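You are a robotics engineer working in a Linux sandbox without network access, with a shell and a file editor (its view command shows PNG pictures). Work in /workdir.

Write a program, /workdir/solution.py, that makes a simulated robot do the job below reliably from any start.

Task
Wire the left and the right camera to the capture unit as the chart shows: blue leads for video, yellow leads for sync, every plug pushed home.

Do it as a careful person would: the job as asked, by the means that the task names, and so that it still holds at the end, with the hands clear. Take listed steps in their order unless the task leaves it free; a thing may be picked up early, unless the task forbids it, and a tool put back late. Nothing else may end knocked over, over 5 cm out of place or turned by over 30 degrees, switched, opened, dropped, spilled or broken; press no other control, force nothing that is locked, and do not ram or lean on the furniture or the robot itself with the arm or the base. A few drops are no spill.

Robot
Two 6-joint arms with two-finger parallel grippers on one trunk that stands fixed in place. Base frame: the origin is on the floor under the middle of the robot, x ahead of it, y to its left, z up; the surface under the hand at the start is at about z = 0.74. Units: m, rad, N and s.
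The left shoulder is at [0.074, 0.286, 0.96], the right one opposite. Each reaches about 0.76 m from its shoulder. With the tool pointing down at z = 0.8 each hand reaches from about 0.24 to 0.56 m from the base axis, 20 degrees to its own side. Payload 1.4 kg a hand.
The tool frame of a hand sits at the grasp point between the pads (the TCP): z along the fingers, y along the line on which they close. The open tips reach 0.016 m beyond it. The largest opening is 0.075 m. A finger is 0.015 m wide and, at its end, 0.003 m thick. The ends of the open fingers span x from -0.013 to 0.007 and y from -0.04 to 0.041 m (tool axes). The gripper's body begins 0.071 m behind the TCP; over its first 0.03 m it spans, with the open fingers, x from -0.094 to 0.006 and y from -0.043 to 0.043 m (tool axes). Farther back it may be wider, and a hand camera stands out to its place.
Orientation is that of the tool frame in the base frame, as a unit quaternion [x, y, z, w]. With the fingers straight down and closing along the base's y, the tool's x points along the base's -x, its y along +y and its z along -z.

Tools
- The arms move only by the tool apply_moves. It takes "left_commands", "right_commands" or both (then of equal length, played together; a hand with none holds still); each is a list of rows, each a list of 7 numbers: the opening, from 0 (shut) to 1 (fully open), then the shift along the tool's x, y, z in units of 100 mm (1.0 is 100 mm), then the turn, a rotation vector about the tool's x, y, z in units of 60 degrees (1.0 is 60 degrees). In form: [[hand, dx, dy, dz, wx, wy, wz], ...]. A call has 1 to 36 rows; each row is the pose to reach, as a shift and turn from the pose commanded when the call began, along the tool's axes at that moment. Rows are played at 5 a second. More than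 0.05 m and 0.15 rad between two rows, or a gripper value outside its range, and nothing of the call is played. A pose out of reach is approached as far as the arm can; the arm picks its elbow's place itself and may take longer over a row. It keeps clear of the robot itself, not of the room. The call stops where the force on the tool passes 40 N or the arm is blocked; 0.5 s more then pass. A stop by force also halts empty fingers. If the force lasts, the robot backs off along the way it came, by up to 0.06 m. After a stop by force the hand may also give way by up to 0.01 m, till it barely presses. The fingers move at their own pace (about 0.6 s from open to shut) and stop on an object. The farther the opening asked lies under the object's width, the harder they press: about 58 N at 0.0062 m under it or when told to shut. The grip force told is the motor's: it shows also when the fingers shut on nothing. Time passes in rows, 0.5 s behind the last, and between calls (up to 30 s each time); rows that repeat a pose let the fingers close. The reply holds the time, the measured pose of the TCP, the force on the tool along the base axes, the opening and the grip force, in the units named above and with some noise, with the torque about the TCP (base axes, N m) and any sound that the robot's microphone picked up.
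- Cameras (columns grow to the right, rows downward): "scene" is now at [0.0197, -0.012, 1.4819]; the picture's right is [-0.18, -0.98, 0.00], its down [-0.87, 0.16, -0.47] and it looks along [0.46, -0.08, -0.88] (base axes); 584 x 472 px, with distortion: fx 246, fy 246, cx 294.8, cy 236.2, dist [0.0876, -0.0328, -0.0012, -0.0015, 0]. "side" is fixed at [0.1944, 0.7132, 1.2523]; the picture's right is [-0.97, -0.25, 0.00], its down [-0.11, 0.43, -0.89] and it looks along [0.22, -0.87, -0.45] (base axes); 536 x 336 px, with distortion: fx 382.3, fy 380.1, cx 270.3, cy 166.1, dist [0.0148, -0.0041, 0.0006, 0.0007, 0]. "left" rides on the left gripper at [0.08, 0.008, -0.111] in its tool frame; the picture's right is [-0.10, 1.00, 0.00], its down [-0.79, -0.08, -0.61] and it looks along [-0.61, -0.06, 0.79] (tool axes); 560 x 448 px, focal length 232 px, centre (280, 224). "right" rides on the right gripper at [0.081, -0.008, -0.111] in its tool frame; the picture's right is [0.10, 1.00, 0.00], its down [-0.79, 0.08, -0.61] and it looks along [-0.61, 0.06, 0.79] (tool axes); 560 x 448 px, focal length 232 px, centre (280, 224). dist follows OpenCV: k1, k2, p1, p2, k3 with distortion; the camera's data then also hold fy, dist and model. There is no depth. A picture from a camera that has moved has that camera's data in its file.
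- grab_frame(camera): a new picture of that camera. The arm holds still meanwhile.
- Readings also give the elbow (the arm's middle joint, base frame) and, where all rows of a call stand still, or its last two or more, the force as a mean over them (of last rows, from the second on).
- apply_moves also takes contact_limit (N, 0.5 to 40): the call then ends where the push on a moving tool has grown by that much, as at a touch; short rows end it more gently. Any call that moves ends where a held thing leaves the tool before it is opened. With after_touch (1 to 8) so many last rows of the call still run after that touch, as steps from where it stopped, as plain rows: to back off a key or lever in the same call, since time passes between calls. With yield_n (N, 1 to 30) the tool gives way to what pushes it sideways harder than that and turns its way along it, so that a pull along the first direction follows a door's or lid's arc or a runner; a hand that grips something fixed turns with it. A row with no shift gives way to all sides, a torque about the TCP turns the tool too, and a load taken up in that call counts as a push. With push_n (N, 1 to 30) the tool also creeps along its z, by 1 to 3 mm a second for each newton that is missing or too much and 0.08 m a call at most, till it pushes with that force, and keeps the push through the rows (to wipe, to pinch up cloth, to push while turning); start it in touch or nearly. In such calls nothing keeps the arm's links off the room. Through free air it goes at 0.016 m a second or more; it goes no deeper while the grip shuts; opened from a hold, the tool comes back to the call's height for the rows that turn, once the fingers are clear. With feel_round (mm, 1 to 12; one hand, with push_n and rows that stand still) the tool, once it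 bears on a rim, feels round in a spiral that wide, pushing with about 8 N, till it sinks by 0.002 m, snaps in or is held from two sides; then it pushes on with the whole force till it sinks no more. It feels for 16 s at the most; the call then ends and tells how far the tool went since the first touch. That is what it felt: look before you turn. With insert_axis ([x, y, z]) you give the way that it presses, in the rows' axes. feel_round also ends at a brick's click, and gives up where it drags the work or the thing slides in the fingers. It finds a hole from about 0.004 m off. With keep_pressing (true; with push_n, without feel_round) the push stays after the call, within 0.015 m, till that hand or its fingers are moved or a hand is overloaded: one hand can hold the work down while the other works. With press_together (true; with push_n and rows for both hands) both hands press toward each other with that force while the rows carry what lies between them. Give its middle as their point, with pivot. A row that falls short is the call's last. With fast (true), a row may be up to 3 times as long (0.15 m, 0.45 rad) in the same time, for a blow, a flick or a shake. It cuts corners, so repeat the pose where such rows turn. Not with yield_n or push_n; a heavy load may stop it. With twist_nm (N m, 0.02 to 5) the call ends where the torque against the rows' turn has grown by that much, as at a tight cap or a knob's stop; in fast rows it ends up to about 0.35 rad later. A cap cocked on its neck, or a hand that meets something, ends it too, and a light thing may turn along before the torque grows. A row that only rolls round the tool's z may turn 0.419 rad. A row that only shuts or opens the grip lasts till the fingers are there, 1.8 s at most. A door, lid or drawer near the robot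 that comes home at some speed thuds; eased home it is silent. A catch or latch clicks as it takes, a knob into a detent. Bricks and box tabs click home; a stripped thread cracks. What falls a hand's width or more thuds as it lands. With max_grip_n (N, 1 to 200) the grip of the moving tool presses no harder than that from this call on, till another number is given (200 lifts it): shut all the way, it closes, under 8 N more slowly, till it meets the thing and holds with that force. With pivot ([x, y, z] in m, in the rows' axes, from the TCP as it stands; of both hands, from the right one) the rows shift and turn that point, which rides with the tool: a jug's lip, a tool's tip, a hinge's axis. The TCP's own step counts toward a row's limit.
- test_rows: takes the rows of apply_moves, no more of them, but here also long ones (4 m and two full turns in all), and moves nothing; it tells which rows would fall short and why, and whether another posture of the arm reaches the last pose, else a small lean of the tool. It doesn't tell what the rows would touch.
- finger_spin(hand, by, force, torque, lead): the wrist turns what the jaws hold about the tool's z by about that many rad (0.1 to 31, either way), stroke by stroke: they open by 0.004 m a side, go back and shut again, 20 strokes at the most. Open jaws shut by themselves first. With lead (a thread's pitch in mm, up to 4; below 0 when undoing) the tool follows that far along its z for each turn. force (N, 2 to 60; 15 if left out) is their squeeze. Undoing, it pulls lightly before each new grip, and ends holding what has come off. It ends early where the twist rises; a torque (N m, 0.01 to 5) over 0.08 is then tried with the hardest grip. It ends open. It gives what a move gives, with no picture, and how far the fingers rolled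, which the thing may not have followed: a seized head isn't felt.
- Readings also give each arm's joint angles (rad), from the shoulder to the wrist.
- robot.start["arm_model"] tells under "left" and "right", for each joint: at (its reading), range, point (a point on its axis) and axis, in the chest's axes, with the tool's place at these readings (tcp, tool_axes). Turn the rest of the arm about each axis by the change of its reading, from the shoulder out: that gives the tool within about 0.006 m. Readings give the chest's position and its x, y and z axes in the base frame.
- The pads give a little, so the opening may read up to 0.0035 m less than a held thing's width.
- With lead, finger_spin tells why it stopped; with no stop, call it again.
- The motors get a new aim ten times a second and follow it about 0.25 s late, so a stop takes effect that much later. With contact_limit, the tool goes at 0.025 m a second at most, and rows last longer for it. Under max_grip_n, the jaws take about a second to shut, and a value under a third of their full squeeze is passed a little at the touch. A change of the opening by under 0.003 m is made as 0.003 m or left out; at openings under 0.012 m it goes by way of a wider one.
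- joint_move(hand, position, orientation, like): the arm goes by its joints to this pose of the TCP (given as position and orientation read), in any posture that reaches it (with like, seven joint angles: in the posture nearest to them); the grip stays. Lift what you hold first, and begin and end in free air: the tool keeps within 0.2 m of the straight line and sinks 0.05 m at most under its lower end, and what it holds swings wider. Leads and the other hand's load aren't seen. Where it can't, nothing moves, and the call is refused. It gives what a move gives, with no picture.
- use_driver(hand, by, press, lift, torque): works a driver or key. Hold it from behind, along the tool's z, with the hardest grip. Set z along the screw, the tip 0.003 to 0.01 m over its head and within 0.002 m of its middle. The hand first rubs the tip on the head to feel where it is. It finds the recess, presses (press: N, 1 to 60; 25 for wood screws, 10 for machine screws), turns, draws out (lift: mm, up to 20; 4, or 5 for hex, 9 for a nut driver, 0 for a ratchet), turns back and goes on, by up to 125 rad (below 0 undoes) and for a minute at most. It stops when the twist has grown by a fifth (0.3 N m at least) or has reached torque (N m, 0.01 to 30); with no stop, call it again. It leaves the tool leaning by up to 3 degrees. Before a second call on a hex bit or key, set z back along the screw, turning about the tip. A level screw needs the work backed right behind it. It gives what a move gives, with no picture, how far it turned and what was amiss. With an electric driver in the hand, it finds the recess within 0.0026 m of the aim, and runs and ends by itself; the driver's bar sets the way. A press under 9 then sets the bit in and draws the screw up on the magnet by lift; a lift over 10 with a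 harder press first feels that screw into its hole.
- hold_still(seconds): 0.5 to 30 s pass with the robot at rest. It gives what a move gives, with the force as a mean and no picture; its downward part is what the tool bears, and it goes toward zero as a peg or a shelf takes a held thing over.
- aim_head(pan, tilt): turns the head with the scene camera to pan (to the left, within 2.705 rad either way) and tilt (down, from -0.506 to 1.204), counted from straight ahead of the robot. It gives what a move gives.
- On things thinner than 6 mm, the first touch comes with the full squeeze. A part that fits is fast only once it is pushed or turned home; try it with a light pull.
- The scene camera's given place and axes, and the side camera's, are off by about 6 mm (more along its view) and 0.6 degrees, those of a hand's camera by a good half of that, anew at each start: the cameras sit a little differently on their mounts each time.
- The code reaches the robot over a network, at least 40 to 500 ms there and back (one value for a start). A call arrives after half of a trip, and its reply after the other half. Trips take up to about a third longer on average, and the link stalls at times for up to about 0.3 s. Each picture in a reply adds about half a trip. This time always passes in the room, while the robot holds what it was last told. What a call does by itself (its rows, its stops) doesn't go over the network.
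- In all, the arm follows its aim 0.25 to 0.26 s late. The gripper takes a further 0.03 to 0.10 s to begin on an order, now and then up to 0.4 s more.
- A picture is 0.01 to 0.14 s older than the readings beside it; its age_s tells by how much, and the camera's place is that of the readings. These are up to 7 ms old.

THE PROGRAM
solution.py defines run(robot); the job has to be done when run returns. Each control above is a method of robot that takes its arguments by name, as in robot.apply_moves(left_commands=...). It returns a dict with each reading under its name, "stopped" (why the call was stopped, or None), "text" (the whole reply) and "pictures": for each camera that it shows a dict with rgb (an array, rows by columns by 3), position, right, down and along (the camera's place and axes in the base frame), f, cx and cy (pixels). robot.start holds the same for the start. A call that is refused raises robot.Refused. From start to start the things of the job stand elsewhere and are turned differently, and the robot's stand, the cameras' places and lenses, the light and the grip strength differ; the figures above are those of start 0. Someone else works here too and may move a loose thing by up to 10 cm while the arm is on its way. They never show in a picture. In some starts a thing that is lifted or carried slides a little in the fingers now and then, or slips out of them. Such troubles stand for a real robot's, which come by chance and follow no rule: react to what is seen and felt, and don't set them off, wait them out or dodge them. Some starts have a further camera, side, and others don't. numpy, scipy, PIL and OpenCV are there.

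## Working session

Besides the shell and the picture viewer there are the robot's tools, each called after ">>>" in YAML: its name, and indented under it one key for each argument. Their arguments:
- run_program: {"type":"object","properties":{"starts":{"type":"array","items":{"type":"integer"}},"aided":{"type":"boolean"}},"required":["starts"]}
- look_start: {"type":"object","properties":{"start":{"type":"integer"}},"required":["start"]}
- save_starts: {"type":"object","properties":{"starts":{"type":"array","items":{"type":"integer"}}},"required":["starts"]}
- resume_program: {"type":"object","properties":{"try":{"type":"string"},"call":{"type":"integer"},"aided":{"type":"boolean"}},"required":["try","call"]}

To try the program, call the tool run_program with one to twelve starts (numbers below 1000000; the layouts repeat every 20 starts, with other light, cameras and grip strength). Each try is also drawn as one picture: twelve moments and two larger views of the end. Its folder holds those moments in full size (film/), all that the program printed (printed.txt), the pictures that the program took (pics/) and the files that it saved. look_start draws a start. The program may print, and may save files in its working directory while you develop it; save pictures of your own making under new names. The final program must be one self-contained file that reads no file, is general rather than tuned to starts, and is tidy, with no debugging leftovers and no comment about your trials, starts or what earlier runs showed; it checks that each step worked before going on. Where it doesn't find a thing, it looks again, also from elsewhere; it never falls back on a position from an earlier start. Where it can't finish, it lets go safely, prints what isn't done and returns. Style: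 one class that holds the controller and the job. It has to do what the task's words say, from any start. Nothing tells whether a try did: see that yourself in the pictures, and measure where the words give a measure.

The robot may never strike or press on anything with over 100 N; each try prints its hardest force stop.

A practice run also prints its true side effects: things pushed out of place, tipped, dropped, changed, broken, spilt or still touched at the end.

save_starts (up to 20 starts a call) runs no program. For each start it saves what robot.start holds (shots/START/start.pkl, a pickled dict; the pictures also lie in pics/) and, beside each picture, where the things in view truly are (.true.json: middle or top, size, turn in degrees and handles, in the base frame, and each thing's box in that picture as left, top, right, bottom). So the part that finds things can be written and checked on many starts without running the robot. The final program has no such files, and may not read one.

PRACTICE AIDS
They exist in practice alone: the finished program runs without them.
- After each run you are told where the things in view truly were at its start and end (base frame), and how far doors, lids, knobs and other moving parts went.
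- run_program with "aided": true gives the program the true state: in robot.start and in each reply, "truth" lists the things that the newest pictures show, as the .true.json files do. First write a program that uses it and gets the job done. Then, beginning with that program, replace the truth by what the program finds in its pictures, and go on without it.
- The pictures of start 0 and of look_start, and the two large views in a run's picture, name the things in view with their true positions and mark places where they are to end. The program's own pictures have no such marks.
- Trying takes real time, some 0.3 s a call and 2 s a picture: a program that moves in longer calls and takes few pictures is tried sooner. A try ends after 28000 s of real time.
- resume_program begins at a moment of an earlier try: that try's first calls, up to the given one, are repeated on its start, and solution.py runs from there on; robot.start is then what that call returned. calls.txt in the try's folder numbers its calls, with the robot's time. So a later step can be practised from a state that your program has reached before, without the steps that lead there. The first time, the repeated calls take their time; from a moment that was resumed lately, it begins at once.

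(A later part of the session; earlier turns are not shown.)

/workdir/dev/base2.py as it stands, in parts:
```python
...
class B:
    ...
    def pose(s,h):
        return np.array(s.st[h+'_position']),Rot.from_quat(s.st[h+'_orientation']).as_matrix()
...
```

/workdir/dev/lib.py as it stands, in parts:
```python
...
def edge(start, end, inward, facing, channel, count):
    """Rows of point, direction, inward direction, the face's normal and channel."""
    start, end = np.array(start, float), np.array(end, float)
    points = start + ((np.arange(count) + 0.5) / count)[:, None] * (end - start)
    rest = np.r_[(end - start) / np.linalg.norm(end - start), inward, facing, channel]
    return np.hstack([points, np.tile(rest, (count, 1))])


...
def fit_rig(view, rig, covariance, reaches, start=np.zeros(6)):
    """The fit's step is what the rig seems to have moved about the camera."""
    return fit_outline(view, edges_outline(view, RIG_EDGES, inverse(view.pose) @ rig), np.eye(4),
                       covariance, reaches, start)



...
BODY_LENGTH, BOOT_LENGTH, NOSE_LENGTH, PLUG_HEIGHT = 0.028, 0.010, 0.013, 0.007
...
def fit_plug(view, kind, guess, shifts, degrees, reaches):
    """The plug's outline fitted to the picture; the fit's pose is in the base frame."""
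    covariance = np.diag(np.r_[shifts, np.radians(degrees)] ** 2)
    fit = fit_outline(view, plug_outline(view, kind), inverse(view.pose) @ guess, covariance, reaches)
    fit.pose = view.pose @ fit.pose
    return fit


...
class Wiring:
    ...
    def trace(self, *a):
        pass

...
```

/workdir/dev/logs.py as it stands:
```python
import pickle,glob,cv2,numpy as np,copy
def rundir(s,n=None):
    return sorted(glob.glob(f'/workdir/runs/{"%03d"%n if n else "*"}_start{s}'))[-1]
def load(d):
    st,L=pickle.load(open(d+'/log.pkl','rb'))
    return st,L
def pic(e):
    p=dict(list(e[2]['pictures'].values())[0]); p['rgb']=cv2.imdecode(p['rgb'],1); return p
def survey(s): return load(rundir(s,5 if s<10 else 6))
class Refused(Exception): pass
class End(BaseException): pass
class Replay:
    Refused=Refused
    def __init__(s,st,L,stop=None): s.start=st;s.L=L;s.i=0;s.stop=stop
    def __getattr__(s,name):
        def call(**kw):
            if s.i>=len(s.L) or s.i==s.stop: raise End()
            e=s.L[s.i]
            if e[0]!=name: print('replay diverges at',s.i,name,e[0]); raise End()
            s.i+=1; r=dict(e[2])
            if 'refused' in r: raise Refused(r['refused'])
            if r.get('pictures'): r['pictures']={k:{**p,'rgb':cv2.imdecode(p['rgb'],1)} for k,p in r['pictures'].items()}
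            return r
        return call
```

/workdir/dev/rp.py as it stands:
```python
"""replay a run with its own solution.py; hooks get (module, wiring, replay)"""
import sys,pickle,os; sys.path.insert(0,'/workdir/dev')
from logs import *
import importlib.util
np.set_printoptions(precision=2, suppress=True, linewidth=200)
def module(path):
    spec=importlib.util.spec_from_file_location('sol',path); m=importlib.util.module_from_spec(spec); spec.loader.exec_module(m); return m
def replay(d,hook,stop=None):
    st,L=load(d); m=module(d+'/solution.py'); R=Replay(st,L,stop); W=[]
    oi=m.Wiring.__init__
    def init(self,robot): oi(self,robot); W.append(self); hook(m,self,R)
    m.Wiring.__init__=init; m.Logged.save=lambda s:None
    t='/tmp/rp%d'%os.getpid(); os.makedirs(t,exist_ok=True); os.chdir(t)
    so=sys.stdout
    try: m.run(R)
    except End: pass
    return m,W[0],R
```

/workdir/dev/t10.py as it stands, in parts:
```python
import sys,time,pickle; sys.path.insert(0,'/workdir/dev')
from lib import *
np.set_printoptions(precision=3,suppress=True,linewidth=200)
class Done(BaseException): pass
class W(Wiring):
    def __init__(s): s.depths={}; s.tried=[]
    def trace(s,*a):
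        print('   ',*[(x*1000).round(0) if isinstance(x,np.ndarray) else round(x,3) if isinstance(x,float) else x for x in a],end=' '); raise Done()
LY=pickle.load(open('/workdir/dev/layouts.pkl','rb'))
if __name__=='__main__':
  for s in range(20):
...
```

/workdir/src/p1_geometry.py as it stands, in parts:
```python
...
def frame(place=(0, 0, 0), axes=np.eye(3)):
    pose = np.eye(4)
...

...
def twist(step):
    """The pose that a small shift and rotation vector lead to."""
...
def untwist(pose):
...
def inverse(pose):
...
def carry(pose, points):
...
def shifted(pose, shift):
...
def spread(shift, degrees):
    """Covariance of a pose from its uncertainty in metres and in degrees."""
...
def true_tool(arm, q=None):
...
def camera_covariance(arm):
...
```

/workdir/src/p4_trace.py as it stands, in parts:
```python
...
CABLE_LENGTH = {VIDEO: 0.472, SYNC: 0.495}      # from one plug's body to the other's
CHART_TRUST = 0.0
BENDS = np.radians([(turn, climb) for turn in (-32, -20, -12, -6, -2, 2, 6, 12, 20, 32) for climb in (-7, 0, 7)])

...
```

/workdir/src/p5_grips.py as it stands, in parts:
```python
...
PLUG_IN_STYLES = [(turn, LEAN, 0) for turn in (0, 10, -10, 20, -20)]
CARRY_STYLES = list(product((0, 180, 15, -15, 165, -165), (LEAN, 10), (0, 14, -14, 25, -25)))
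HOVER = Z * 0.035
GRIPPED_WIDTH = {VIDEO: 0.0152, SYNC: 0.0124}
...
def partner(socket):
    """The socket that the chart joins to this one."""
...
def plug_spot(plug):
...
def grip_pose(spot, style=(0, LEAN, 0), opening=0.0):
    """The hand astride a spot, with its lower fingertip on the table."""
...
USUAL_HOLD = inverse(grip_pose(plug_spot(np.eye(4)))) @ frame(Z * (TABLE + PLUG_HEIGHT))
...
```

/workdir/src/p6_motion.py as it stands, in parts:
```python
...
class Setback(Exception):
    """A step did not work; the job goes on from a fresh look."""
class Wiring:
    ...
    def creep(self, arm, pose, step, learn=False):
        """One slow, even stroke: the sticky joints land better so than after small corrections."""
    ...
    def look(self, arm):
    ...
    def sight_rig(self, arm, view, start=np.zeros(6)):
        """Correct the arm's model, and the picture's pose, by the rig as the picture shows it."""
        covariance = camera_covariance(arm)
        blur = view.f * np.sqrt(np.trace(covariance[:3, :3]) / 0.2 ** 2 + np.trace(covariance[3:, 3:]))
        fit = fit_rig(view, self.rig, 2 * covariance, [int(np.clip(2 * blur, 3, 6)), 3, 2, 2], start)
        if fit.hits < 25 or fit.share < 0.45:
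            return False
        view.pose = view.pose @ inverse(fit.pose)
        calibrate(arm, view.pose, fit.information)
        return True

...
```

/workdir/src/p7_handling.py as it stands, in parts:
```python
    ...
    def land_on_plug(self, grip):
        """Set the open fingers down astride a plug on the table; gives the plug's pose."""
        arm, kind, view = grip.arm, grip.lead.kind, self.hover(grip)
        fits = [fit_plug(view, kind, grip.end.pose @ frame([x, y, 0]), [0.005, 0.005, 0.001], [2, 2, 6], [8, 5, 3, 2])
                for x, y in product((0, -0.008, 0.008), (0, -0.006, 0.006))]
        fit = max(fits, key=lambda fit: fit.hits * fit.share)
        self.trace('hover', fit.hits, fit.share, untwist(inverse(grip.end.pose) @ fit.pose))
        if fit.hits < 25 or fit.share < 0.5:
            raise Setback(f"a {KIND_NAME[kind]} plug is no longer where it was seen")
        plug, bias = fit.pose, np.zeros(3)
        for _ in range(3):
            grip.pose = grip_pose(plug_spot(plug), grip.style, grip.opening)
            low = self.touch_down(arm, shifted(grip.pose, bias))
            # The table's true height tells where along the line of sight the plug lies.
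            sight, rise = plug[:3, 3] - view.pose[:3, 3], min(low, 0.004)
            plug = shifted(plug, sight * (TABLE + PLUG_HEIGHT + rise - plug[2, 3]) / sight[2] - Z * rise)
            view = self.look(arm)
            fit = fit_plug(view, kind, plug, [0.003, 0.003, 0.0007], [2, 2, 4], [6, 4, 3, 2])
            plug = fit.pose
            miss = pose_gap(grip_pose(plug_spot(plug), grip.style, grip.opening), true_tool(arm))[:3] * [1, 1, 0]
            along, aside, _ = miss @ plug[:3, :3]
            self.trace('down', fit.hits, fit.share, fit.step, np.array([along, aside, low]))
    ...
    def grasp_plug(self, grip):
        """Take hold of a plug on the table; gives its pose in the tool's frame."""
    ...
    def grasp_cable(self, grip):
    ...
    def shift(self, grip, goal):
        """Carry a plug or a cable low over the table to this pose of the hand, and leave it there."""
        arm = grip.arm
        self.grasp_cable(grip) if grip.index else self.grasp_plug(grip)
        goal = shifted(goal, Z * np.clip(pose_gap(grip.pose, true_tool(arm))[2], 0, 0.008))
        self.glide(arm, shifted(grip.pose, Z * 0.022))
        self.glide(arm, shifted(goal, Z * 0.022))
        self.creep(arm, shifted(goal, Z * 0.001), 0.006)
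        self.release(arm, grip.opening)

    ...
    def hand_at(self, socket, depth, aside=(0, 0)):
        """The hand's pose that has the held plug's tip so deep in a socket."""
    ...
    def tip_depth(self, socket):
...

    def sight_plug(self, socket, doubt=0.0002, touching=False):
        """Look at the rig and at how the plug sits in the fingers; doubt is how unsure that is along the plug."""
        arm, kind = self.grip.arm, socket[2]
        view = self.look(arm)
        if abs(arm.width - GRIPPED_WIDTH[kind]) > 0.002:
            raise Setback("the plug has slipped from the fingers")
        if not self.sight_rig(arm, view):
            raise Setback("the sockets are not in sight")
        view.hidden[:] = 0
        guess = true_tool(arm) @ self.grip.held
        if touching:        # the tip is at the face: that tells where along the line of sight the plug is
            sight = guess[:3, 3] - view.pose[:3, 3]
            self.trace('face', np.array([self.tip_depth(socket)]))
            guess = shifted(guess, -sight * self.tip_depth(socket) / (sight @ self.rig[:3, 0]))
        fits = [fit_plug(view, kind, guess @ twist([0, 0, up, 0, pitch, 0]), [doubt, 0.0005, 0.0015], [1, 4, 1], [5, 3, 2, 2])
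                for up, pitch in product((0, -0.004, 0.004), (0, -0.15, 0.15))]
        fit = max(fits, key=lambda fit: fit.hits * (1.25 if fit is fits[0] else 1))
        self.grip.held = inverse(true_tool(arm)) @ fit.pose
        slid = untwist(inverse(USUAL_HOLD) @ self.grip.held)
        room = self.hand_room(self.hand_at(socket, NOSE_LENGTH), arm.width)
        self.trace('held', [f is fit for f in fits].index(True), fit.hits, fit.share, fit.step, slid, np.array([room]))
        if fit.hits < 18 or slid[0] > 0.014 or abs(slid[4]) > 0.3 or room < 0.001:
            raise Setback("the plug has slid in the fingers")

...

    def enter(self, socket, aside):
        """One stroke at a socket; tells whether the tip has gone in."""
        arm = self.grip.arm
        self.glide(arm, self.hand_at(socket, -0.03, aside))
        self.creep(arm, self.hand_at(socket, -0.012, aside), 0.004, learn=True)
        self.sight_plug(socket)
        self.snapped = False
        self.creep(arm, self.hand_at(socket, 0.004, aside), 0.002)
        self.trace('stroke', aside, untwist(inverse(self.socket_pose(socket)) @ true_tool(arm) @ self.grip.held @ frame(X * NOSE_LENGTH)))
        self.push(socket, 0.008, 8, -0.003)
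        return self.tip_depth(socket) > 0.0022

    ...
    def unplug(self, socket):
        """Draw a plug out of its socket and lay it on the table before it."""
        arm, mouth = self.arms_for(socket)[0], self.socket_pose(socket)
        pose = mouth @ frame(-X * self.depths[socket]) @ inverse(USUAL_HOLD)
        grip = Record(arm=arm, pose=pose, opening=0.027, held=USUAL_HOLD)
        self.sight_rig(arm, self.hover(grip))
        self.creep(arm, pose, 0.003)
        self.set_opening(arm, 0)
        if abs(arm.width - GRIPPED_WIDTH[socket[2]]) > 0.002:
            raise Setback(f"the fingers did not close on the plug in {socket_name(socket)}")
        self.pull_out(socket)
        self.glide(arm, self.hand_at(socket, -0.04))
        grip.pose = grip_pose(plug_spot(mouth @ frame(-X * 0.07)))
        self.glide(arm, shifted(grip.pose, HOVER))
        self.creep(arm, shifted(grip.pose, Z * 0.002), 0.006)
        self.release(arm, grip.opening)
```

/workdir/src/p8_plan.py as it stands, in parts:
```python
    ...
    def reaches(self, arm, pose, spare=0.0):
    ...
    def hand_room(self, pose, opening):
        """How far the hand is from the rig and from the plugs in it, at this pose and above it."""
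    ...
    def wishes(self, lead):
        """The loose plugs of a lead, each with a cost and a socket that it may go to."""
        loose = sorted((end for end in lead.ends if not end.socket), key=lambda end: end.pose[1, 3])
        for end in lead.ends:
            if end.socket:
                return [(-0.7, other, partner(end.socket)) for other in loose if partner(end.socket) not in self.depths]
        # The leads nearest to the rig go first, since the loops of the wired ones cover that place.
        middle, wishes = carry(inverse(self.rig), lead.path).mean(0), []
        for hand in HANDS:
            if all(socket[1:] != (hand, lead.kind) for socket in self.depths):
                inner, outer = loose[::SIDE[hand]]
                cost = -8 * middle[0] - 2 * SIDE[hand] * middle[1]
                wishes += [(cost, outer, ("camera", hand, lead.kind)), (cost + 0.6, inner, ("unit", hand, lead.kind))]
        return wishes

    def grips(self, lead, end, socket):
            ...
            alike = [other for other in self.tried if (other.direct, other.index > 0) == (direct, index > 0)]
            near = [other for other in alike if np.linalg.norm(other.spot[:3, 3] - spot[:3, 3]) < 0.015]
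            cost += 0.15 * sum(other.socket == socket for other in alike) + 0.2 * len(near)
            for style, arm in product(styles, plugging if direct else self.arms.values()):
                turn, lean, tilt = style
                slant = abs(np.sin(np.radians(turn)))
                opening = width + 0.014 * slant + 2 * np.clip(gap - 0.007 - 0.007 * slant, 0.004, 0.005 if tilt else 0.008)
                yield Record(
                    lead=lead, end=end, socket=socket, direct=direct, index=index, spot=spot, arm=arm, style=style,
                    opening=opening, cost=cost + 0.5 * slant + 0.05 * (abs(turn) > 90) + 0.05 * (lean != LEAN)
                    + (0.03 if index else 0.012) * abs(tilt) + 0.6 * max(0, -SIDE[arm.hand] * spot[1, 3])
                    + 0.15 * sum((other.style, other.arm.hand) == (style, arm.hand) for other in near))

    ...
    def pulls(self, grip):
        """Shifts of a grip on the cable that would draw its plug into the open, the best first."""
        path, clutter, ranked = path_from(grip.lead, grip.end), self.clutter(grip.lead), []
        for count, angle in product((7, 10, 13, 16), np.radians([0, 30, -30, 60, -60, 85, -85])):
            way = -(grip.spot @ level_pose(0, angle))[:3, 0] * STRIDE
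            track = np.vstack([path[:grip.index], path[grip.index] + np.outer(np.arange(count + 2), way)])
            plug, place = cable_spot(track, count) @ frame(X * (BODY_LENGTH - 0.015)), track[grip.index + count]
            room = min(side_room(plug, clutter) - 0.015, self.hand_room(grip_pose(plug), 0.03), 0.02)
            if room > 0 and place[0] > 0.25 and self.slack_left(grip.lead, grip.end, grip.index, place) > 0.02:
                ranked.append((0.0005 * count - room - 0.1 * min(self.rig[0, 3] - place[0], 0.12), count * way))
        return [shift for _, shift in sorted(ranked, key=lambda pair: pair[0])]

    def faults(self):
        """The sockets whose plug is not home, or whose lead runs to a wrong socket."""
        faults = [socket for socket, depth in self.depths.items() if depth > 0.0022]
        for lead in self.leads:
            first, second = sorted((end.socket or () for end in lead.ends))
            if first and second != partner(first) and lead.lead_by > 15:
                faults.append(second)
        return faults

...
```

```bash
cd /workdir; grep -h " held " runs/014_start*/trace.txt | awk '{print $3, $4, $5}' | sort | uniq -c | sort -k2,2n -k4,4n | awk '{print $2,$3,$4}' | tr '\n' ';' | cut -c1-3000; echo; cat > dev/t19.py <<'E'
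from rp import *
s=int(sys.argv[1]); d=rundir(s,int(sys.argv[2])); stop=int(sys.argv[3]) if len(sys.argv)>3 else None
from itertools import product
out=[]
def hook(m,w,R):
    cls=type(w); o=cls.sight_rig
    def sr(self,arm,view,start=np.zeros(6)):
        cov=m.camera_covariance(arm); blur=view.f*np.sqrt(np.trace(cov[:3,:3])/0.2**2+np.trace(cov[3:,3:]))
        fit=m.fit_rig(view,self.rig,2*cov,[int(np.clip(2*blur,3,6)),3,2,2],start)
        out.append((fit.share,fit.hits))
        if fit.share<0.62:
            fits=[m.fit_rig(view,self.rig,2*cov+m.spread(0.002,1),[4,3,2,2],start+np.radians([0,0,0,a,b,0])) for a,b in product((0,-1.5,1.5),repeat=2)]
            print(R.i,'plain',fit.hits,round(fit.share,2),fit.step*1000,'blur',blur.round(1),'| multi',[(f.hits,round(f.share,2)) for f in fits],max(fits,key=lambda f:f.hits).step*1000)
        return o(self,arm,view,start)
    cls.sight_rig=sr
    cls.survey_=cls.survey
replay(d,hook,stop)
print(np.percentile(np.array(out),[0,5,25,50,75],axis=0))
E
cd dev; (OMP_NUM_THREADS=1 timeout 500 python t19.py 8 14 > /tmp/o8.txt 2>&1 &  OMP_NUM_THREADS=1 timeout 500 python t19.py 1 14 > /tmp/o1.txt 2>&1; wait); cat /tmp/o8.txt /tmp/o1.txt | cut -c1-330
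```

```text
0 21 0.4773;0 22 0.4889;0 30 0.5;0 23 0.5111;0 23 0.5227;0 27 0.5294;0 25 0.5435;0 28 0.549;0 27 0.5745;0 23 0.575;0 23 0.5897;0 26 0.5909;0 28 0.5957;0 27 0.6;0 25 0.6098;0 30 0.6122;0 29 0.617;0 37 0.6271;0 26 0.6341;0 26 0.65;0 30 0.6522;0 27 0.6585;0 41 0.6613;0 40 0.6667;0 33 0.6735;0 40 0.678;0 43 0.6825;0 33 0.6875;0 42 0.6885;0 34 0.6939;0 33 0.7021;0 36 0.7059;0 34 0.7083;0 43 0.7167;0 33 0.7174;0 44 0.7213;0 34 0.7234;0 37 0.7255;0 46 0.7302;0 44 0.7333;0 36 0.7347;0 45 0.7377;0 37 0.74;0 46 0.7419;0 35 0.7447;0 38 0.7451;0 45 0.75;0 37 0.7551;0 47 0.7581;0 44 0.7586;0 38 0.76;0 46 0.7667;0 47 0.7705;0 37 0.7708;0 48 0.7742;0 38 0.7755;0 49 0.7778;0 39 0.78;0 47 0.7833;0 49 0.7903;0 38 0.7917;0 39 0.7959;0 40 0.8;0 48 0.8;0 53 0.803;0 41 0.8039;0 54 0.806;0 51 0.8095;0 39 0.8125;0 40 0.8163;0 41 0.82;0 51 0.8226;0 41 0.8367;0 42 0.84;0 51 0.85;0 52 0.8525;0 53 0.8548;0 42 0.8571;0 51 0.8644;0 53 0.8689;0 58 0.8788;0 53 0.8833;0 55 0.8871;0 57 0.8906;0 60 0.8955;0 53 0.8983;0 46 0.902;0 56 0.9032;0 55 0.9167;0 58 0.9355;0 57 0.95;6 51 0.6986;

71 plain 76 0.29 [ -0.3008  -4.8732  -1.3113 -14.4218   2.7857  27.086 ] blur 3.8 | multi [(68, 0.26), (49, 0.19), (48, 0.19), (42, 0.16), (43, 0.17), (43, 0.17), (253, 0.95), (152, 0.59), (149, 0.57)] [-2.0731 -4.8343 -1.8458  3.7465  2.8013 -0.8761]
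Setback: the sockets are not in sight
seated 8 surveys 11
[[  0.2912  76.    ]
 [  0.7525 114.    ]
 [  0.8    189.    ]
 [  0.8701 268.    ]
 [  0.9358 365.    ]]
Setback: the plug has slid in the fingers
172 plain 191 0.61 [ 0.0374 -0.3646 -0.2737 -0.2767 -0.2093  0.5826] blur 1.4 | multi [(198, 0.63), (133, 0.42), (100, 0.33), (36, 0.12), (37, 0.12), (34, 0.12), (55, 0.16), (45, 0.13), (44, 0.14)] [-0.3828 -1.4266 -0.7514 -2.689   1.0795  0.6386]
234 plain 199 0.62 [-0.1636 -0.2528 -0.0506 -0.1591 -0.4768  0.6995] blur 1.4 | multi [(200, 0.62), (136, 0.4), (101, 0.32), (35, 0.12), (44, 0.14), (35, 0.12), (56, 0.16), (63, 0.17), (50, 0.15)] [-0.5774 -1.1868 -0.2509 -2.3741  0.5215  0.7339]
291 plain 193 0.6 [ 0.0306 -0.391  -0.2494 -0.0201 -0.1436  0.8098] blur 1.3 | multi [(196, 0.61), (126, 0.38), (108, 0.35), (32, 0.1), (32, 0.1), (47, 0.16), (66, 0.19), (44, 0.12), (40, 0.12)] [-0.3804 -1.8032 -0.6176 -3.3302  1.0836  0.9333]
319 plain 198 0.61 [-0.0241 -0.2572 -0.3789 -0.3694 -0.9381 -0.6053] blur 1.3 | multi [(199, 0.62), (122, 0.36), (107, 0.34), (52, 0.17), (42, 0.14), (36, 0.12), (52, 0.15), (64, 0.17), (51, 0.15)] [-0.6343 -1.2202 -1.0671 -2.4635  0.7172 -0.691 ]
349 plain 195 0.61 [ 0.0023 -0.0786 -0.4305  0.0345 -0.0612  0.2253] blur 1.3 | multi [(196, 0.62), (129, 0.39), (102, 0.33), (38, 0.13), (33, 0.11), (39, 0.13), (56, 0.16), (61, 0.17), (53, 0.16)] [-0.5914 -0.2986 -1.3165 -0.2417  1.6271  0.0888]
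seated 8 surveys 12
[[  0.5994  96.    ]
 [  0.62   105.1   ]
 [  0.7608 194.    ]
 [  0.8287 239.    ]
 [  0.9135 358.5   ]]
```

```bash
cd /workdir; python - <<'E'
def sub(f,a,b):
    s=open(f).read(); assert s.count(a)==1,(f,a,s.count(a)); open(f,'w').write(s.replace(a,b))
sub('src/p4_trace.py',"CHART_TRUST = 0.0\n","CHART_TRUST = 10.0                              # the pictures must speak so much against a lead that was wired\n")
sub('src/p5_grips.py',"(0, 14, -14, 25, -25)","(0, 10, -10, 18, -18)")
sub('src/p5_grips.py',"- 0.195","- 0.191")
sub('src/p6_motion.py','''        if fit.hits < 25 or fit.share < 0.45:
''','''        if fit.share < 0.58:
            fit = max([fit] + [fit_rig(view, self.rig, 2 * covariance + spread(0.002, 1), [4, 3, 2, 2],
                                       start + np.radians([0, 0, 0, *tilt, 0]))
                               for tilt in product((0, -1.5, 1.5), repeat=2)], key=lambda fit: fit.hits)
        if fit.hits < 25 or fit.share < 0.45:
''')
s=open('src/p7_handling.py').read()
a=s.index("    def sight_plug"); b=s.index("    def enter")
s=s[:a]+'''    def sight_sockets(self):
        """With a plug in the hand: check that it is still there, and take the hand's place from the rig."""
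        arm = self.grip.arm
        view = self.look(arm)
        if abs(arm.width - GRIPPED_WIDTH[self.grip.kind]) > 0.002:
            raise Setback("the plug has slipped from the fingers")
        if not self.sight_rig(arm, view):
            raise Setback("the sockets are not in sight")
        return view

    def sight_plug(self, socket, doubt=0.0002):
        """See how the plug sits in the fingers; doubt is how unsure that is along the plug."""
        arm, view = self.grip.arm, self.sight_sockets()
        view.hidden[:] = 0
        fits = [fit_plug(view, self.grip.kind, true_tool(arm) @ self.grip.held @ twist([0, 0, up, 0, pitch, 0]),
                         [doubt, 0.0005, 0.0015], [1, 4, 1], [5, 3, 2, 2])
                for up, pitch in product((0, -0.004, 0.004), (0, -0.15, 0.15))]
        fit = fits[0] if fits[0].share > 0.55 else max(fits, key=lambda fit: fit.hits)
        self.grip.held = inverse(true_tool(arm)) @ fit.pose
        slid = untwist(inverse(USUAL_HOLD) @ self.grip.held)
        room = self.hand_room(self.hand_at(socket, NOSE_LENGTH), arm.width)
        self.trace('held', [f is fit for f in fits].index(True), fit.hits, fit.share, fit.step, slid, np.array([room]))
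        if fit.hits < 18 or slid[0] > 0.014 or abs(slid[4]) > 0.3 or room < 0.001:
            raise Setback("the plug has slid in the fingers")

    def feel_face(self, socket):
        """Touch the face above the socket with the plug's tip: that tells how far from the camera the plug is."""
        arm = self.grip.arm
        self.sight_plug(socket, 0.001)
        for depth in (0.008, 0.016):
            self.creep(arm, self.hand_at(socket, depth, (0, 0.013)), 0.004)
            self.trace('feel', depth, np.array([self.tip_depth(socket)]), arm.force / 1000)
            if self.tip_depth(socket) < depth - 0.004:
                view = self.sight_sockets()
                plug = true_tool(arm) @ self.grip.held
                sight = plug[:3, 3] - view.pose[:3, 3]
                self.trace('face', np.array([self.tip_depth(socket)]))
                plug = shifted(plug, -sight * self.tip_depth(socket) / (sight @ self.rig[:3, 0]))
                self.grip.held = inverse(true_tool(arm)) @ plug
                return

'''+s[b:]
s=s.replace("grip = Record(arm=arm, pose=pose, opening=0.027, held=USUAL_HOLD)","grip = Record(arm=arm, kind=socket[2], pose=pose, opening=0.027, held=USUAL_HOLD)")
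s=s.replace("grip.lead.kind","grip.kind")
s=s.replace('''        self.grasp_cable(grip) if grip.index else self.grasp_plug(grip)
''','''        if grip.index:
            self.grasp_cable(grip)
        else:
            self.grasp_plug(grip)
''')
s=s.replace('''            grip.pose = grip_pose(plug_spot(plug), grip.style, grip.opening)
            low =''','''            pose = grip_pose(plug_spot(plug), grip.style, grip.opening)
            grip.pose = pose if self.reaches(arm, pose, -0.003) else frame(pose[:3, 3], grip.pose[:3, :3])
            low =''')
open('src/p7_handling.py','w').write(s)
sub('src/p8_plan.py',"lead=lead, end=end, socket=socket, direct=direct,","lead=lead, kind=lead.kind, end=end, socket=socket, direct=direct,")
sub('src/p8_plan.py','''        middle, wishes = carry(inverse(self.rig), lead.path).mean(0), []
''','''        # Going to the unit first gathers a lead's slack into a bow, which may leave the table's near edge.
        middle, wishes = carry(inverse(self.rig), lead.path).mean(0), []
        bowing = np.interp(lead.path[:, 0].min(), [0.24, 0.33], [2.5, 0.7])
''')
sub('src/p8_plan.py',"(cost + 0.6, inner,","(cost + bowing, inner,")
sub('src/p8_plan.py',"product((7, 10, 13, 16), np","product((7, 10, 13, 16, 20, 25), np")
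sub('src/p8_plan.py',"ranked.append((0.0005 * count - room - 0.1 * min(self.rig[0, 3] - place[0], 0.12), count * way))",
"ranked.append((0.0005 * count - room - 0.1 * min(self.rig[0, 3] - place[0], 0.12)\n                               - 0.3 * min(plug[0, 3], 0.28), count * way))")
sub('src/p8_plan.py','''            first, second = sorted((end.socket or () for end in lead.ends))
            if first and second != partner(first) and lead.lead_by > 15:
                faults.append(second)
''','''            sockets = sorted((end.socket for end in lead.ends if end.socket), reverse=True)
            if sockets and partner(sockets[0]) not in sockets and (sockets[1:] or partner(sockets[0]) in self.depths):
                faults.append(sockets[0])
''')
E
./build.sh x_job; cd dev; sed -i 's/^LY=/def _k(): pass\nLY=/' t10.py; OMP_NUM_THREADS=1 timeout 550 python t10.py 2>&1 | cut -c1-190
```

```text
0 [ 0.477 -0.117] ['l', 'rl', 'r', 'rl', 'lr', 'r', 'r', 'r'] 0.0072
    PLUG IN 0.68 ('camera', 'right', 1) right (0, 35, 0) 0.028 [ 384. -388.  747.] -90.0   0.1 s
    PLUG IN 0.71 ('camera', 'left', 1) right (0, 35, 0) 0.028 [367. 232. 747.] 96.0   0.1 s
    PLUG IN 1.2 ('camera', 'left', 0) left (-10, 35, 0) 0.034 [332. 230. 747.] 90.0   0.1 s
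    PLUG IN 1.98 ('camera', 'left', 0) left (-20, 35, 0) 0.036 [265. 220. 747.] 84.0   0.1 s
1 [0.467 0.045] ['l', 'lr', 'r', 'lr', 'l', 'lr', 'r', 'rl'] 0.0072
    PLUG IN 0.2 ('camera', 'left', 0) left (0, 35, 0) 0.031 [408. 374. 747.] 90.0   0.1 s
    PLUG IN 0.77 ('camera', 'right', 1) right (10, 35, 0) 0.031 [ 351. -266.  747.] -96.0   0.1 s
    PLUG IN 1.45 ('camera', 'left', 1) left (0, 35, 0) 0.028 [266. 346. 747.] 90.0   0.1 s
    SHIFT 2.65 ('camera', 'left', 0) left 0 (0, 35, 10) 0.025 [203. 356. 747.] 96.0 [73. 68.  0. -0.  0.  0.]   0.5 s
2 [0.463 0.095] ['l', 'l', 'rl', 'lr', 'l', 'lr', 'r', 'lr'] 0.0072
    SHIFT 1.11 ('camera', 'right', 1) right 0 (165, 35, 0) 0.032 [ 499. -218.  747.] -60.0 [-107.  -60.    0.   -0.    0. -262.]   0.6 s
    PLUG IN 0.23 ('camera', 'left', 1) left (0, 35, 0) 0.028 [375. 482. 747.] 102.0   0.1 s
    PLUG IN 1.06 ('camera', 'left', 0) left (0, 35, 0) 0.031 [304. 398. 747.] 90.0   0.1 s
    SHIFT 2.78 ('camera', 'right', 0) right 0 (0, 10, -10) 0.025 [ 222. -232.  747.] -90.0 [40.  0.  0.  0.  0.  0.]   0.7 s
3 [ 0.489 -0.107] ['l', 'rl', 'r', 'rl', 'lr', 'r', 'r', 'r'] 0.0072
    PLUG IN 0.58 ('camera', 'left', 1) left (-10, 35, 0) 0.031 [377. 264. 747.] 96.0   0.1 s
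    PLUG IN 0.6 ('camera', 'left', 0) left (0, 35, 0) 0.031 [427. 236. 747.] 84.0   0.1 s
    PLUG IN 1.71 ('camera', 'left', 1) right (0, 35, 0) 0.028 [315.  98. 747.] 96.0   0.1 s
    SHIFT 2.92 ('camera', 'left', 0) left 0 (180, 35, -10) 0.025 [226. 160. 747.] 90.0 [  65.   17.    0.    0.    0. -524.]   0.8 s
4 [ 0.49  -0.013] ['l', 'lr', 'r', 'lr', 'l', 'rl', 'r', 'rl'] 0.0072
    PLUG IN 0.95 ('camera', 'left', 1) left (0, 35, 0) 0.028 [407. 264. 747.] 84.0   0.1 s
    PLUG IN 0.93 ('camera', 'left', 0) left (0, 35, 0) 0.031 [332. 374. 747.] 90.0   0.1 s
    PLUG IN 1.38 ('camera', 'right', 0) right (0, 35, 0) 0.031 [ 341. -392.  747.] -78.0   0.1 s
    PLUG IN 1.37 ('camera', 'right', 1) right (0, 35, 0) 0.028 [ 259. -418.  747.] -96.0   0.1 s
5 [0.521 0.092] ['l', 'l', 'r', 'l', 'l', 'lr', 'r', 'lr'] 0.0072
    PLUG IN 0.31 ('camera', 'left', 1) left (-20, 35, 0) 0.033 [491. 462. 747.] 102.0   0.1 s
    PLUG IN 0.53 ('camera', 'left', 1) left (0, 35, 0) 0.028 [369. 430. 747.] 102.0   0.1 s
    PLUG IN 0.9 ('camera', 'right', 0) right (10, 35, 0) 0.034 [ 395. -228.  747.] -84.0   0.1 s
    PLUG IN 1.85 ('camera', 'left', 0) left (0, 35, 0) 0.031 [288. 402. 747.] 90.0   0.1 s
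6 [ 0.501 -0.061] ['l', 'lr', 'r', 'rl', 'l', 'rl', 'r', 'r'] 0.0072
    PLUG IN 0.45 ('camera', 'left', 1) left (-10, 35, 0) 0.031 [409. 224. 747.] 96.0   0.1 s
    PLUG IN 0.58 ('camera', 'right', 0) right (0, 35, 0) 0.031 [ 383. -364.  747.] -96.0   0.1 s
    PLUG IN 0.52 ('camera', 'left', 0) left (0, 35, 0) 0.031 [343. 300. 747.] 96.0   0.1 s
    PLUG IN 1.7 ('camera', 'right', 1) right (10, 35, 0) 0.031 [ 294. -326.  747.] -90.0   0.1 s
7 [0.555 0.047] ['l', 'l', 'r', 'lr', 'l', 'lr', 'r', 'rl'] 0.0072
    PLUG IN 0.13 ('camera', 'right', 1) right (0, 35, 0) 0.028 [ 498. -324.  747.] -90.0   0.1 s
    PLUG IN 1.14 ('camera', 'left', 0) left (0, 35, 0) 0.031 [423. 304. 747.] 84.0   0.1 s
    PLUG IN 1.46 ('camera', 'right', 1) right (10, 35, 0) 0.031 [ 321. -292.  747.] -96.0   0.1 s
    PLUG IN 1.42 ('camera', 'right', 0) right (0, 35, 0) 0.031 [ 392. -304.  747.] -90.0   0.1 s
8 [0.531 0.043] ['l', 'l', 'r', 'lr', 'l', 'lr', 'r', 'rl'] 0.0072
    PLUG IN 0.43 ('camera', 'right', 1) right (0, 35, 0) 0.028 [ 491. -218.  747.] -84.0   0.1 s
    PLUG IN 0.99 ('camera', 'right', 0) right (0, 35, 0) 0.031 [ 405. -332.  747.] -84.0   0.1 s
    PLUG IN 1.66 ('camera', 'right', 1) right (10, 35, 0) 0.031 [ 320. -264.  747.] -90.0   0.1 s
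    PLUG IN 1.71 ('camera', 'left', 0) left (0, 35, 0) 0.031 [284. 418. 747.] 90.0   0.1 s
9 [ 0.484 -0.01 ] ['l', 'lr', 'r', 'lr', 'l', 'rl', 'r', 'rl'] 0.0072
    PLUG IN 0.63 ('camera', 'right', 1) right (0, 35, 0) 0.028 [ 380. -318.  747.] -90.0   0.1 s
    PLUG IN 0.42 ('camera', 'right', 0) right (0, 35, 0) 0.031 [ 464. -401.  747.] -72.0   0.1 s
    PLUG IN 1.21 ('camera', 'right', 1) right (0, 35, 0) 0.028 [ 345. -336.  747.] -84.0   0.1 s
    PLUG IN 1.3 ('camera', 'left', 0) left (0, 35, 0) 0.031 [329. 334. 747.] 84.0   0.1 s
10 [0.541 0.09 ] ['l', 'l', 'r', 'l', 'l', 'lr', 'r', 'lr'] 0.0072
    PLUG IN 0.14 ('camera', 'right', 0) right (0, 35, 0) 0.031 [ 455. -304.  747.] -96.0   0.1 s
    PLUG IN 0.66 ('camera', 'right', 1) right (20, 35, 0) 0.033 [ 409. -214.  747.] -102.0   0.1 s
    PLUG IN 1.03 ('camera', 'right', 0) right (10, 35, 0) 0.034 [ 369. -252.  747.] -96.0   0.1 s
    PLUG IN 1.65 ('camera', 'left', 1) left (0, 35, 0) 0.028 [367. 352. 747.] 84.0   0.1 s
11 [ 0.494 -0.113] ['l', 'rl', 'r', 'rl', 'lr', 'r', 'r', 'r'] 0.0072
    PLUG IN 0.34 ('camera', 'right', 0) right (0, 35, 0) 0.031 [ 365. -436.  747.] -102.0   0.1 s
    PLUG IN 0.66 ('camera', 'left', 1) left (-10, 35, 0) 0.031 [428. 238. 747.] 90.0   0.1 s
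    PLUG IN 0.74 ('camera', 'left', 1) right (0, 35, 0) 0.028 [365. 230. 747.] 96.0   0.1 s
    PLUG IN 1.86 ('camera', 'right', 0) right (0, 35, 0) 0.031 [ 250. -442.  747.] -90.0   0.1 s
12 [ 0.489 -0.015] ['l', 'lr', 'r', 'lr', 'l', 'rl', 'r', 'rl'] 0.0072
    PLUG IN 0.43 ('camera', 'right', 0) right (10, 35, 0) 0.034 [ 439. -196.  747.] -96.0   0.1 s
    PLUG IN 0.65 ('camera', 'right', 1) right (0, 35, 0) 0.028 [ 357. -328.  747.] -96.0   0.1 s
    PLUG IN 0.97 ('camera', 'left', 1) left (0, 35, 0) 0.028 [333. 354. 747.] 96.0   0.1 s
    PLUG IN 1.84 ('camera', 'right', 0) right (0, 35, 0) 0.031 [ 240. -320.  747.] -90.0   0.1 s
13 [0.489 0.04 ] ['l', 'lr', 'r', 'lr', 'l', 'lr', 'r', 'rl'] 0.0072
    PLUG IN 0.34 ('camera', 'right', 0) right (0, 35, 0) 0.031 [ 478. -347.  747.] -72.0   0.1 s
    PLUG IN 0.58 ('camera', 'left', 1) left (0, 35, 0) 0.028 [343. 330. 747.] 102.0   0.1 s
    PLUG IN 1.38 ('camera', 'right', 1) right (0, 35, 0) 0.028 [ 331. -270.  747.] -84.0   0.1 s
    SHIFT 2.71 ('camera', 'right', 0) right 0 (0, 35, -18) 0.025 [ 234. -322.  747.] -90.0 [ 40. -20.   0.   0.   0.   0.]   0.7 s
14 [ 0.555 -0.023] ['l', 'lr', 'r', 'lr', 'l', 'rl', 'r', 'rl'] 0.0072
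    PLUG IN 0.17 ('camera', 'right', 1) right (20, 35, 0) 0.033 [ 573. -394.  747.] -78.0   0.1 s
    PLUG IN 0.45 ('camera', 'left', 1) left (0, 35, 0) 0.028 [457. 336. 747.] 84.0   0.1 s
    PLUG IN 0.59 ('camera', 'left', 0) left (0, 35, 0) 0.031 [509. 332. 747.] 78.0   0.1 s
    PLUG IN 1.8 ('camera', 'left', 0) left (-10, 35, 0) 0.034 [299. 302. 747.] 96.0   0.1 s
15 [ 0.554 -0.104] ['l', 'rl', 'r', 'rl', 'l', 'r', 'r', 'r'] 0.0072
    PLUG IN 0.52 ('camera', 'left', 1) left (0, 35, 0) 0.028 [487. 266. 747.] 84.0   0.1 s
    PLUG IN 0.62 ('camera', 'right', 0) right (0, 35, 0) 0.031 [ 407. -484.  747.] -96.0   0.1 s
    PLUG IN 1.27 ('camera', 'left', 0) left (0, 35, 0) 0.031 [380. 272. 747.] 90.0   0.1 s
    PLUG IN 1.52 ('camera', 'left', 1) left (-10, 35, 0) 0.031 [324. 262. 747.] 90.0   0.1 s
16 [ 0.518 -0.06 ] ['l', 'lr', 'r', 'rl', 'l', 'r', 'r', 'r'] 0.0072
    PLUG IN 0.25 ('camera', 'left', 1) left (0, 35, 0) 0.028 [471. 348. 747.] 84.0   0.1 s
    PLUG IN 0.89 ('camera', 'left', 0) left (0, 35, 0) 0.031 [397. 296. 747.] 84.0   0.1 s
    PLUG IN 1.01 ('camera', 'right', 1) right (0, 35, 0) 0.028 [ 364. -428.  747.] -90.0   0.1 s
    PLUG IN 1.96 ('camera', 'right', 0) right (0, 35, 0) 0.031 [ 247. -310.  747.] -96.0   0.1 s
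17 [ 0.554 -0.108] ['l', 'rl', 'r', 'rl', 'l', 'r', 'r', 'r'] 0.0072
    PLUG IN 0.47 ('camera', 'right', 0) right (10, 35, 0) 0.034 [ 428. -377.  747.] -108.0   0.1 s
    PLUG IN 0.73 ('camera', 'right', 1) right (0, 35, 0) 0.028 [ 492. -301.  747.] -72.0   0.1 s
    SHIFT 1.36 ('camera', 'left', 1) left 0 (180, 35, 0) 0.028 [386. 187. 747.] 108.0 [  -1.   19.    0.   -0.   -0. -524.]   1.0 s
    PLUG IN 2.18 ('camera', 'right', 0) right (0, 35, 0) 0.031 [ 305. -368.  747.] -84.0   0.1 s
18 [ 0.523 -0.011] ['l', 'lr', 'r', 'lr', 'l', 'rl', 'r', 'r'] 0.0072
    PLUG IN 0.27 ('camera', 'left', 0) left (0, 35, 0) 0.031 [460. 350. 747.] 90.0   0.1 s
    PLUG IN 0.82 ('camera', 'left', 1) left (0, 35, 0) 0.028 [418. 318. 747.] 90.0   0.1 s
    PLUG IN 1.42 ('camera', 'left', 0) left (-10, 35, 0) 0.034 [339. 306. 747.] 102.0   0.1 s
    PLUG IN 1.9 ('camera', 'left', 1) left (-10, 35, 0) 0.031 [264. 298. 747.] 90.0   0.1 s
19 [0.489 0.078] ['l', 'l', 'rl', 'lr', 'l', 'lr', 'r', 'lr'] 0.0072
    PLUG IN 0.33 ('camera', 'left', 1) left (0, 35, 0) 0.028 [412. 468. 747.] 90.0   0.1 s
    PLUG IN 0.43 ('camera', 'right', 0) right (0, 35, 0) 0.031 [ 371. -298.  747.] -96.0   0.1 s
    PLUG IN 0.81 ('camera', 'left', 1) left (0, 35, 0) 0.028 [361. 388. 747.] 96.0   0.1 s
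    PLUG IN 2.09 ('camera', 'left', 0) left (0, 35, 0) 0.031 [265. 328. 747.] 84.0   0.1 s
```

>>> run_program:
  starts: [0,2,3,13,17,19]
  aided: true

```text
start 0: the program ran to its end; ended at 887 s after 361 calls; force stops 1, the hardest at 40 N; side effects: none; picture: runs/015_start0/film.png
truly, at the start (base frame, m): video lead middle [0.243, -0.04, 0.743]; video plug middle [0.263, 0.208, 0.747], turned -5.0 degrees; video plug middle [0.222, -0.288, 0.747], turned 175.0 degrees; sync lead middle [0.395, -0.036, 0.743]; sync plug middle [0.367, 0.223, 0.747], turned 4.0 degrees; sync plug middle [0.423, -0.295, 0.747], turned -175.0 degrees; video lead middle [0.325, -0.03, 0.743]; video plug middle [0.333, 0.219, 0.747], turned -2.0 degrees; video plug middle [0.316, -0.278, 0.747], turned 178.0 degrees; sync lead middle [0.401, -0.11, 0.746]; sync plug middle [0.411, 0.151, 0.747], turned 177.0 degrees; sync plug middle [0.401, -0.371, 0.747], turned 1.0 degrees
truly, at the end (base frame, m): video lead middle [0.356, -0.203, 0.773]; video plug middle [0.472, -0.084, 0.795], turned -90.0 degrees; video plug middle [0.472, -0.332, 0.8], turned -90.0 degrees; sync lead middle [0.354, -0.014, 0.766]; sync plug middle [0.473, 0.112, 0.8], turned -90.0 degrees; sync plug middle [0.473, -0.136, 0.795], turned -90.0 degrees; video lead middle [0.351, 0.061, 0.768]; video plug middle [0.473, 0.148, 0.8], turned -90.0 degrees; video plug middle [0.472, -0.032, 0.795], turned -90.0 degrees; sync lead middle [0.37, -0.22, 0.774]; sync plug middle [0.473, -0.188, 0.795], turned 90.0 degrees; sync plug middle [0.473, -0.368, 0.8], turned 90.0 degrees
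Setback: the plug has slid in the fingers
seated 8 surveys 13

start 2: the program ran to its end; ended at 886 s after 386 calls; force stops 0; side effects: none; picture: runs/015_start2/film.png
truly, at the start (base frame, m): video lead middle [0.232, 0.037, 0.743]; video plug middle [0.234, 0.285, 0.747], turned -1.0 degrees; video plug middle [0.229, -0.212, 0.747], turned 179.0 degrees; sync lead middle [0.427, 0.209, 0.748]; sync plug middle [0.422, 0.469, 0.747], turned 6.0 degrees; sync plug middle [0.405, -0.052, 0.747], turned 178.0 degrees; video lead middle [0.342, 0.139, 0.743]; video plug middle [0.342, 0.387, 0.747], turned -3.0 degrees; video plug middle [0.344, -0.109, 0.747], turned -180.0 degrees; sync lead middle [0.443, 0.042, 0.743]; sync plug middle [0.35, 0.281, 0.747], turned 32.0 degrees; sync plug middle [0.499, -0.21, 0.747], turned -163.0 degrees
truly, at the end (base frame, m): video lead middle [0.357, -0.005, 0.768]; video plug middle [0.473, 0.116, 0.795], turned -90.0 degrees; video plug middle [0.472, -0.132, 0.8], turned -90.0 degrees; sync lead middle [0.349, 0.186, 0.767]; sync plug middle [0.473, 0.312, 0.8], turned -95.0 degrees; sync plug middle [0.473, 0.064, 0.795], turned 89.0 degrees; video lead middle [0.379, 0.204, 0.78]; video plug middle [0.472, 0.348, 0.8], turned -89.0 degrees; video plug middle [0.472, 0.168, 0.795], turned -88.0 degrees; sync lead middle [0.373, -0.028, 0.768]; sync plug middle [0.473, 0.012, 0.795], turned -90.0 degrees; sync plug middle [0.473, -0.168, 0.8], turned -90.0 degrees
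Setback: the left arm was stopped
Setback: the plug has slid in the fingers
Setback: a video plug is not between the fingers
seated 8 surveys 14

start 3: the program ran to its end; ended at 1024 s after 385 calls; force stops 1, the hardest at 40 N; side effects: none; picture: runs/015_start3/film.png
truly, at the start (base frame, m): video lead middle [0.224, -0.095, 0.743]; video plug middle [0.229, 0.154, 0.747], turned -1.0 degrees; video plug middle [0.22, -0.343, 0.747], turned 179.0 degrees; sync lead middle [0.296, -0.171, 0.743]; sync plug middle [0.318, 0.088, 0.747], turned 6.0 degrees; sync plug middle [0.234, -0.423, 0.747], turned 165.0 degrees; video lead middle [0.388, -0.021, 0.744]; video plug middle [0.432, 0.223, 0.747], turned -5.0 degrees; video plug middle [0.33, -0.262, 0.747], turned 169.0 degrees; sync lead middle [0.4, -0.006, 0.744]; sync plug middle [0.383, 0.254, 0.747], turned -174.0 degrees; sync plug middle [0.414, -0.267, 0.747], turned 3.0 degrees
truly, at the end (base frame, m): video lead middle [0.356, -0.204, 0.774]; video plug middle [0.473, -0.084, 0.795], turned -90.0 degrees; video plug middle [0.473, -0.332, 0.8], turned -90.0 degrees; sync lead middle [0.343, -0.274, 0.768]; sync plug middle [0.473, -0.188, 0.795], turned -90.0 degrees; sync plug middle [0.473, -0.368, 0.8], turned -90.0 degrees; video lead middle [0.352, 0.059, 0.768]; video plug middle [0.472, 0.148, 0.8], turned -90.0 degrees; video plug middle [0.472, -0.032, 0.795], turned -90.0 degrees; sync lead middle [0.349, -0.011, 0.771]; sync plug middle [0.473, 0.112, 0.8], turned 90.0 degrees; sync plug middle [0.473, -0.136, 0.795], turned 90.0 degrees
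Setback: the fingers did not close on the plug as they should
Setback: a video plug is not between the fingers
seated 8 surveys 14

start 13: the program ran to its end; ended at 809 s after 350 calls; force stops 1, the hardest at 40 N; side effects: none; picture: runs/015_start13/film.png
truly, at the start (base frame, m): video lead middle [0.238, -0.053, 0.743]; video plug middle [0.259, 0.194, 0.747], turned -5.0 degrees; video plug middle [0.216, -0.301, 0.747], turned 175.0 degrees; sync lead middle [0.307, 0.009, 0.743]; sync plug middle [0.297, 0.27, 0.747], turned 2.0 degrees; sync plug middle [0.317, -0.251, 0.747], turned -178.0 degrees; video lead middle [0.408, -0.089, 0.743]; video plug middle [0.36, 0.154, 0.747], turned 11.0 degrees; video plug middle [0.456, -0.333, 0.747], turned -169.0 degrees; sync lead middle [0.407, 0.068, 0.743]; sync plug middle [0.352, 0.324, 0.747], turned 12.0 degrees; sync plug middle [0.46, -0.187, 0.747], turned -168.0 degrees
truly, at the end (base frame, m): video lead middle [0.349, 0.216, 0.768]; video plug middle [0.472, 0.298, 0.8], turned -90.0 degrees; video plug middle [0.473, 0.118, 0.795], turned -90.0 degrees; sync lead middle [0.344, -0.124, 0.768]; sync plug middle [0.473, -0.038, 0.795], turned -90.0 degrees; sync plug middle [0.473, -0.218, 0.8], turned -90.0 degrees; video lead middle [0.359, -0.057, 0.767]; video plug middle [0.472, 0.066, 0.795], turned -90.0 degrees; video plug middle [0.472, -0.182, 0.8], turned -90.0 degrees; sync lead middle [0.352, 0.137, 0.765]; sync plug middle [0.473, 0.262, 0.8], turned -90.0 degrees; sync plug middle [0.473, 0.014, 0.795], turned -90.0 degrees
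seated 8 surveys 13

start 17: the program ran to its end; ended at 723 s after 291 calls; force stops 0; side effects: none; picture: runs/015_start17/film.png
truly, at the start (base frame, m): video lead middle [0.266, -0.094, 0.743]; video plug middle [0.261, 0.154, 0.747], turned 1.0 degrees; video plug middle [0.271, -0.343, 0.747], turned -179.0 degrees; sync lead middle [0.451, -0.07, 0.743]; sync plug middle [0.389, 0.183, 0.747], turned 13.0 degrees; sync plug middle [0.506, -0.325, 0.747], turned -173.0 degrees; video lead middle [0.484, -0.129, 0.745]; video plug middle [0.525, 0.114, 0.747], turned 1.0 degrees; video plug middle [0.4, -0.361, 0.747], turned 158.0 degrees; sync lead middle [0.465, -0.036, 0.744]; sync plug middle [0.447, 0.215, 0.747], turned 23.0 degrees; sync plug middle [0.461, -0.288, 0.747], turned -166.0 degrees
truly, at the end (base frame, m): video lead middle [0.4, 0.065, 0.768]; video plug middle [0.523, 0.148, 0.8], turned -90.0 degrees; video plug middle [0.522, -0.032, 0.795], turned -90.0 degrees; sync lead middle [0.396, -0.252, 0.772]; sync plug middle [0.523, -0.188, 0.795], turned -90.0 degrees; sync plug middle [0.523, -0.368, 0.8], turned 90.0 degrees; video lead middle [0.409, -0.214, 0.77]; video plug middle [0.522, -0.084, 0.795], turned -90.0 degrees; video plug middle [0.522, -0.332, 0.8], turned -90.0 degrees; sync lead middle [0.402, -0.014, 0.766]; sync plug middle [0.523, 0.112, 0.8], turned -90.0 degrees; sync plug middle [0.523, -0.136, 0.795], turned -90.0 degrees
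seated 8 surveys 10

start 19: the program ran to its end; ended at 1025 s after 452 calls; force stops 0; side effects: none; picture: runs/015_start19/film.png
truly, at the start (base frame, m): video lead middle [0.231, 0.068, 0.743]; video plug middle [0.249, 0.316, 0.747], turned -4.0 degrees; video plug middle [0.213, -0.18, 0.747], turned 176.0 degrees; sync lead middle [0.416, 0.203, 0.743]; sync plug middle [0.391, 0.462, 0.747], turned 1.0 degrees; sync plug middle [0.49, -0.045, 0.747], turned -155.0 degrees; video lead middle [0.401, -0.033, 0.743]; video plug middle [0.431, 0.213, 0.747], turned -14.0 degrees; video plug middle [0.386, -0.28, 0.747], turned 177.0 degrees; sync lead middle [0.377, 0.122, 0.743]; sync plug middle [0.345, 0.381, 0.747], turned 7.0 degrees; sync plug middle [0.414, -0.136, 0.747], turned -168.0 degrees
truly, at the end (base frame, m): video lead middle [0.348, 0.258, 0.771]; video plug middle [0.472, 0.347, 0.8], turned -88.0 degrees; video plug middle [0.472, 0.168, 0.795], turned -90.0 degrees; sync lead middle [0.352, 0.193, 0.766]; sync plug middle [0.473, 0.312, 0.8], turned -90.0 degrees; sync plug middle [0.473, 0.064, 0.795], turned -90.0 degrees; video lead middle [0.359, -0.008, 0.766]; video plug middle [0.472, 0.116, 0.795], turned -89.0 degrees; video plug middle [0.472, -0.132, 0.8], turned -90.0 degrees; sync lead middle [0.345, -0.076, 0.767]; sync plug middle [0.473, 0.012, 0.795], turned -90.0 degrees; sync plug middle [0.473, -0.168, 0.8], turned -90.0 degrees
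Setback: the fingers did not close on the plug as they should
Setback: the fingers did not close on the plug as they should
Setback: the fingers did not close on the plug as they should
Setback: a video plug is not between the fingers
seated 8 surveys 18
```

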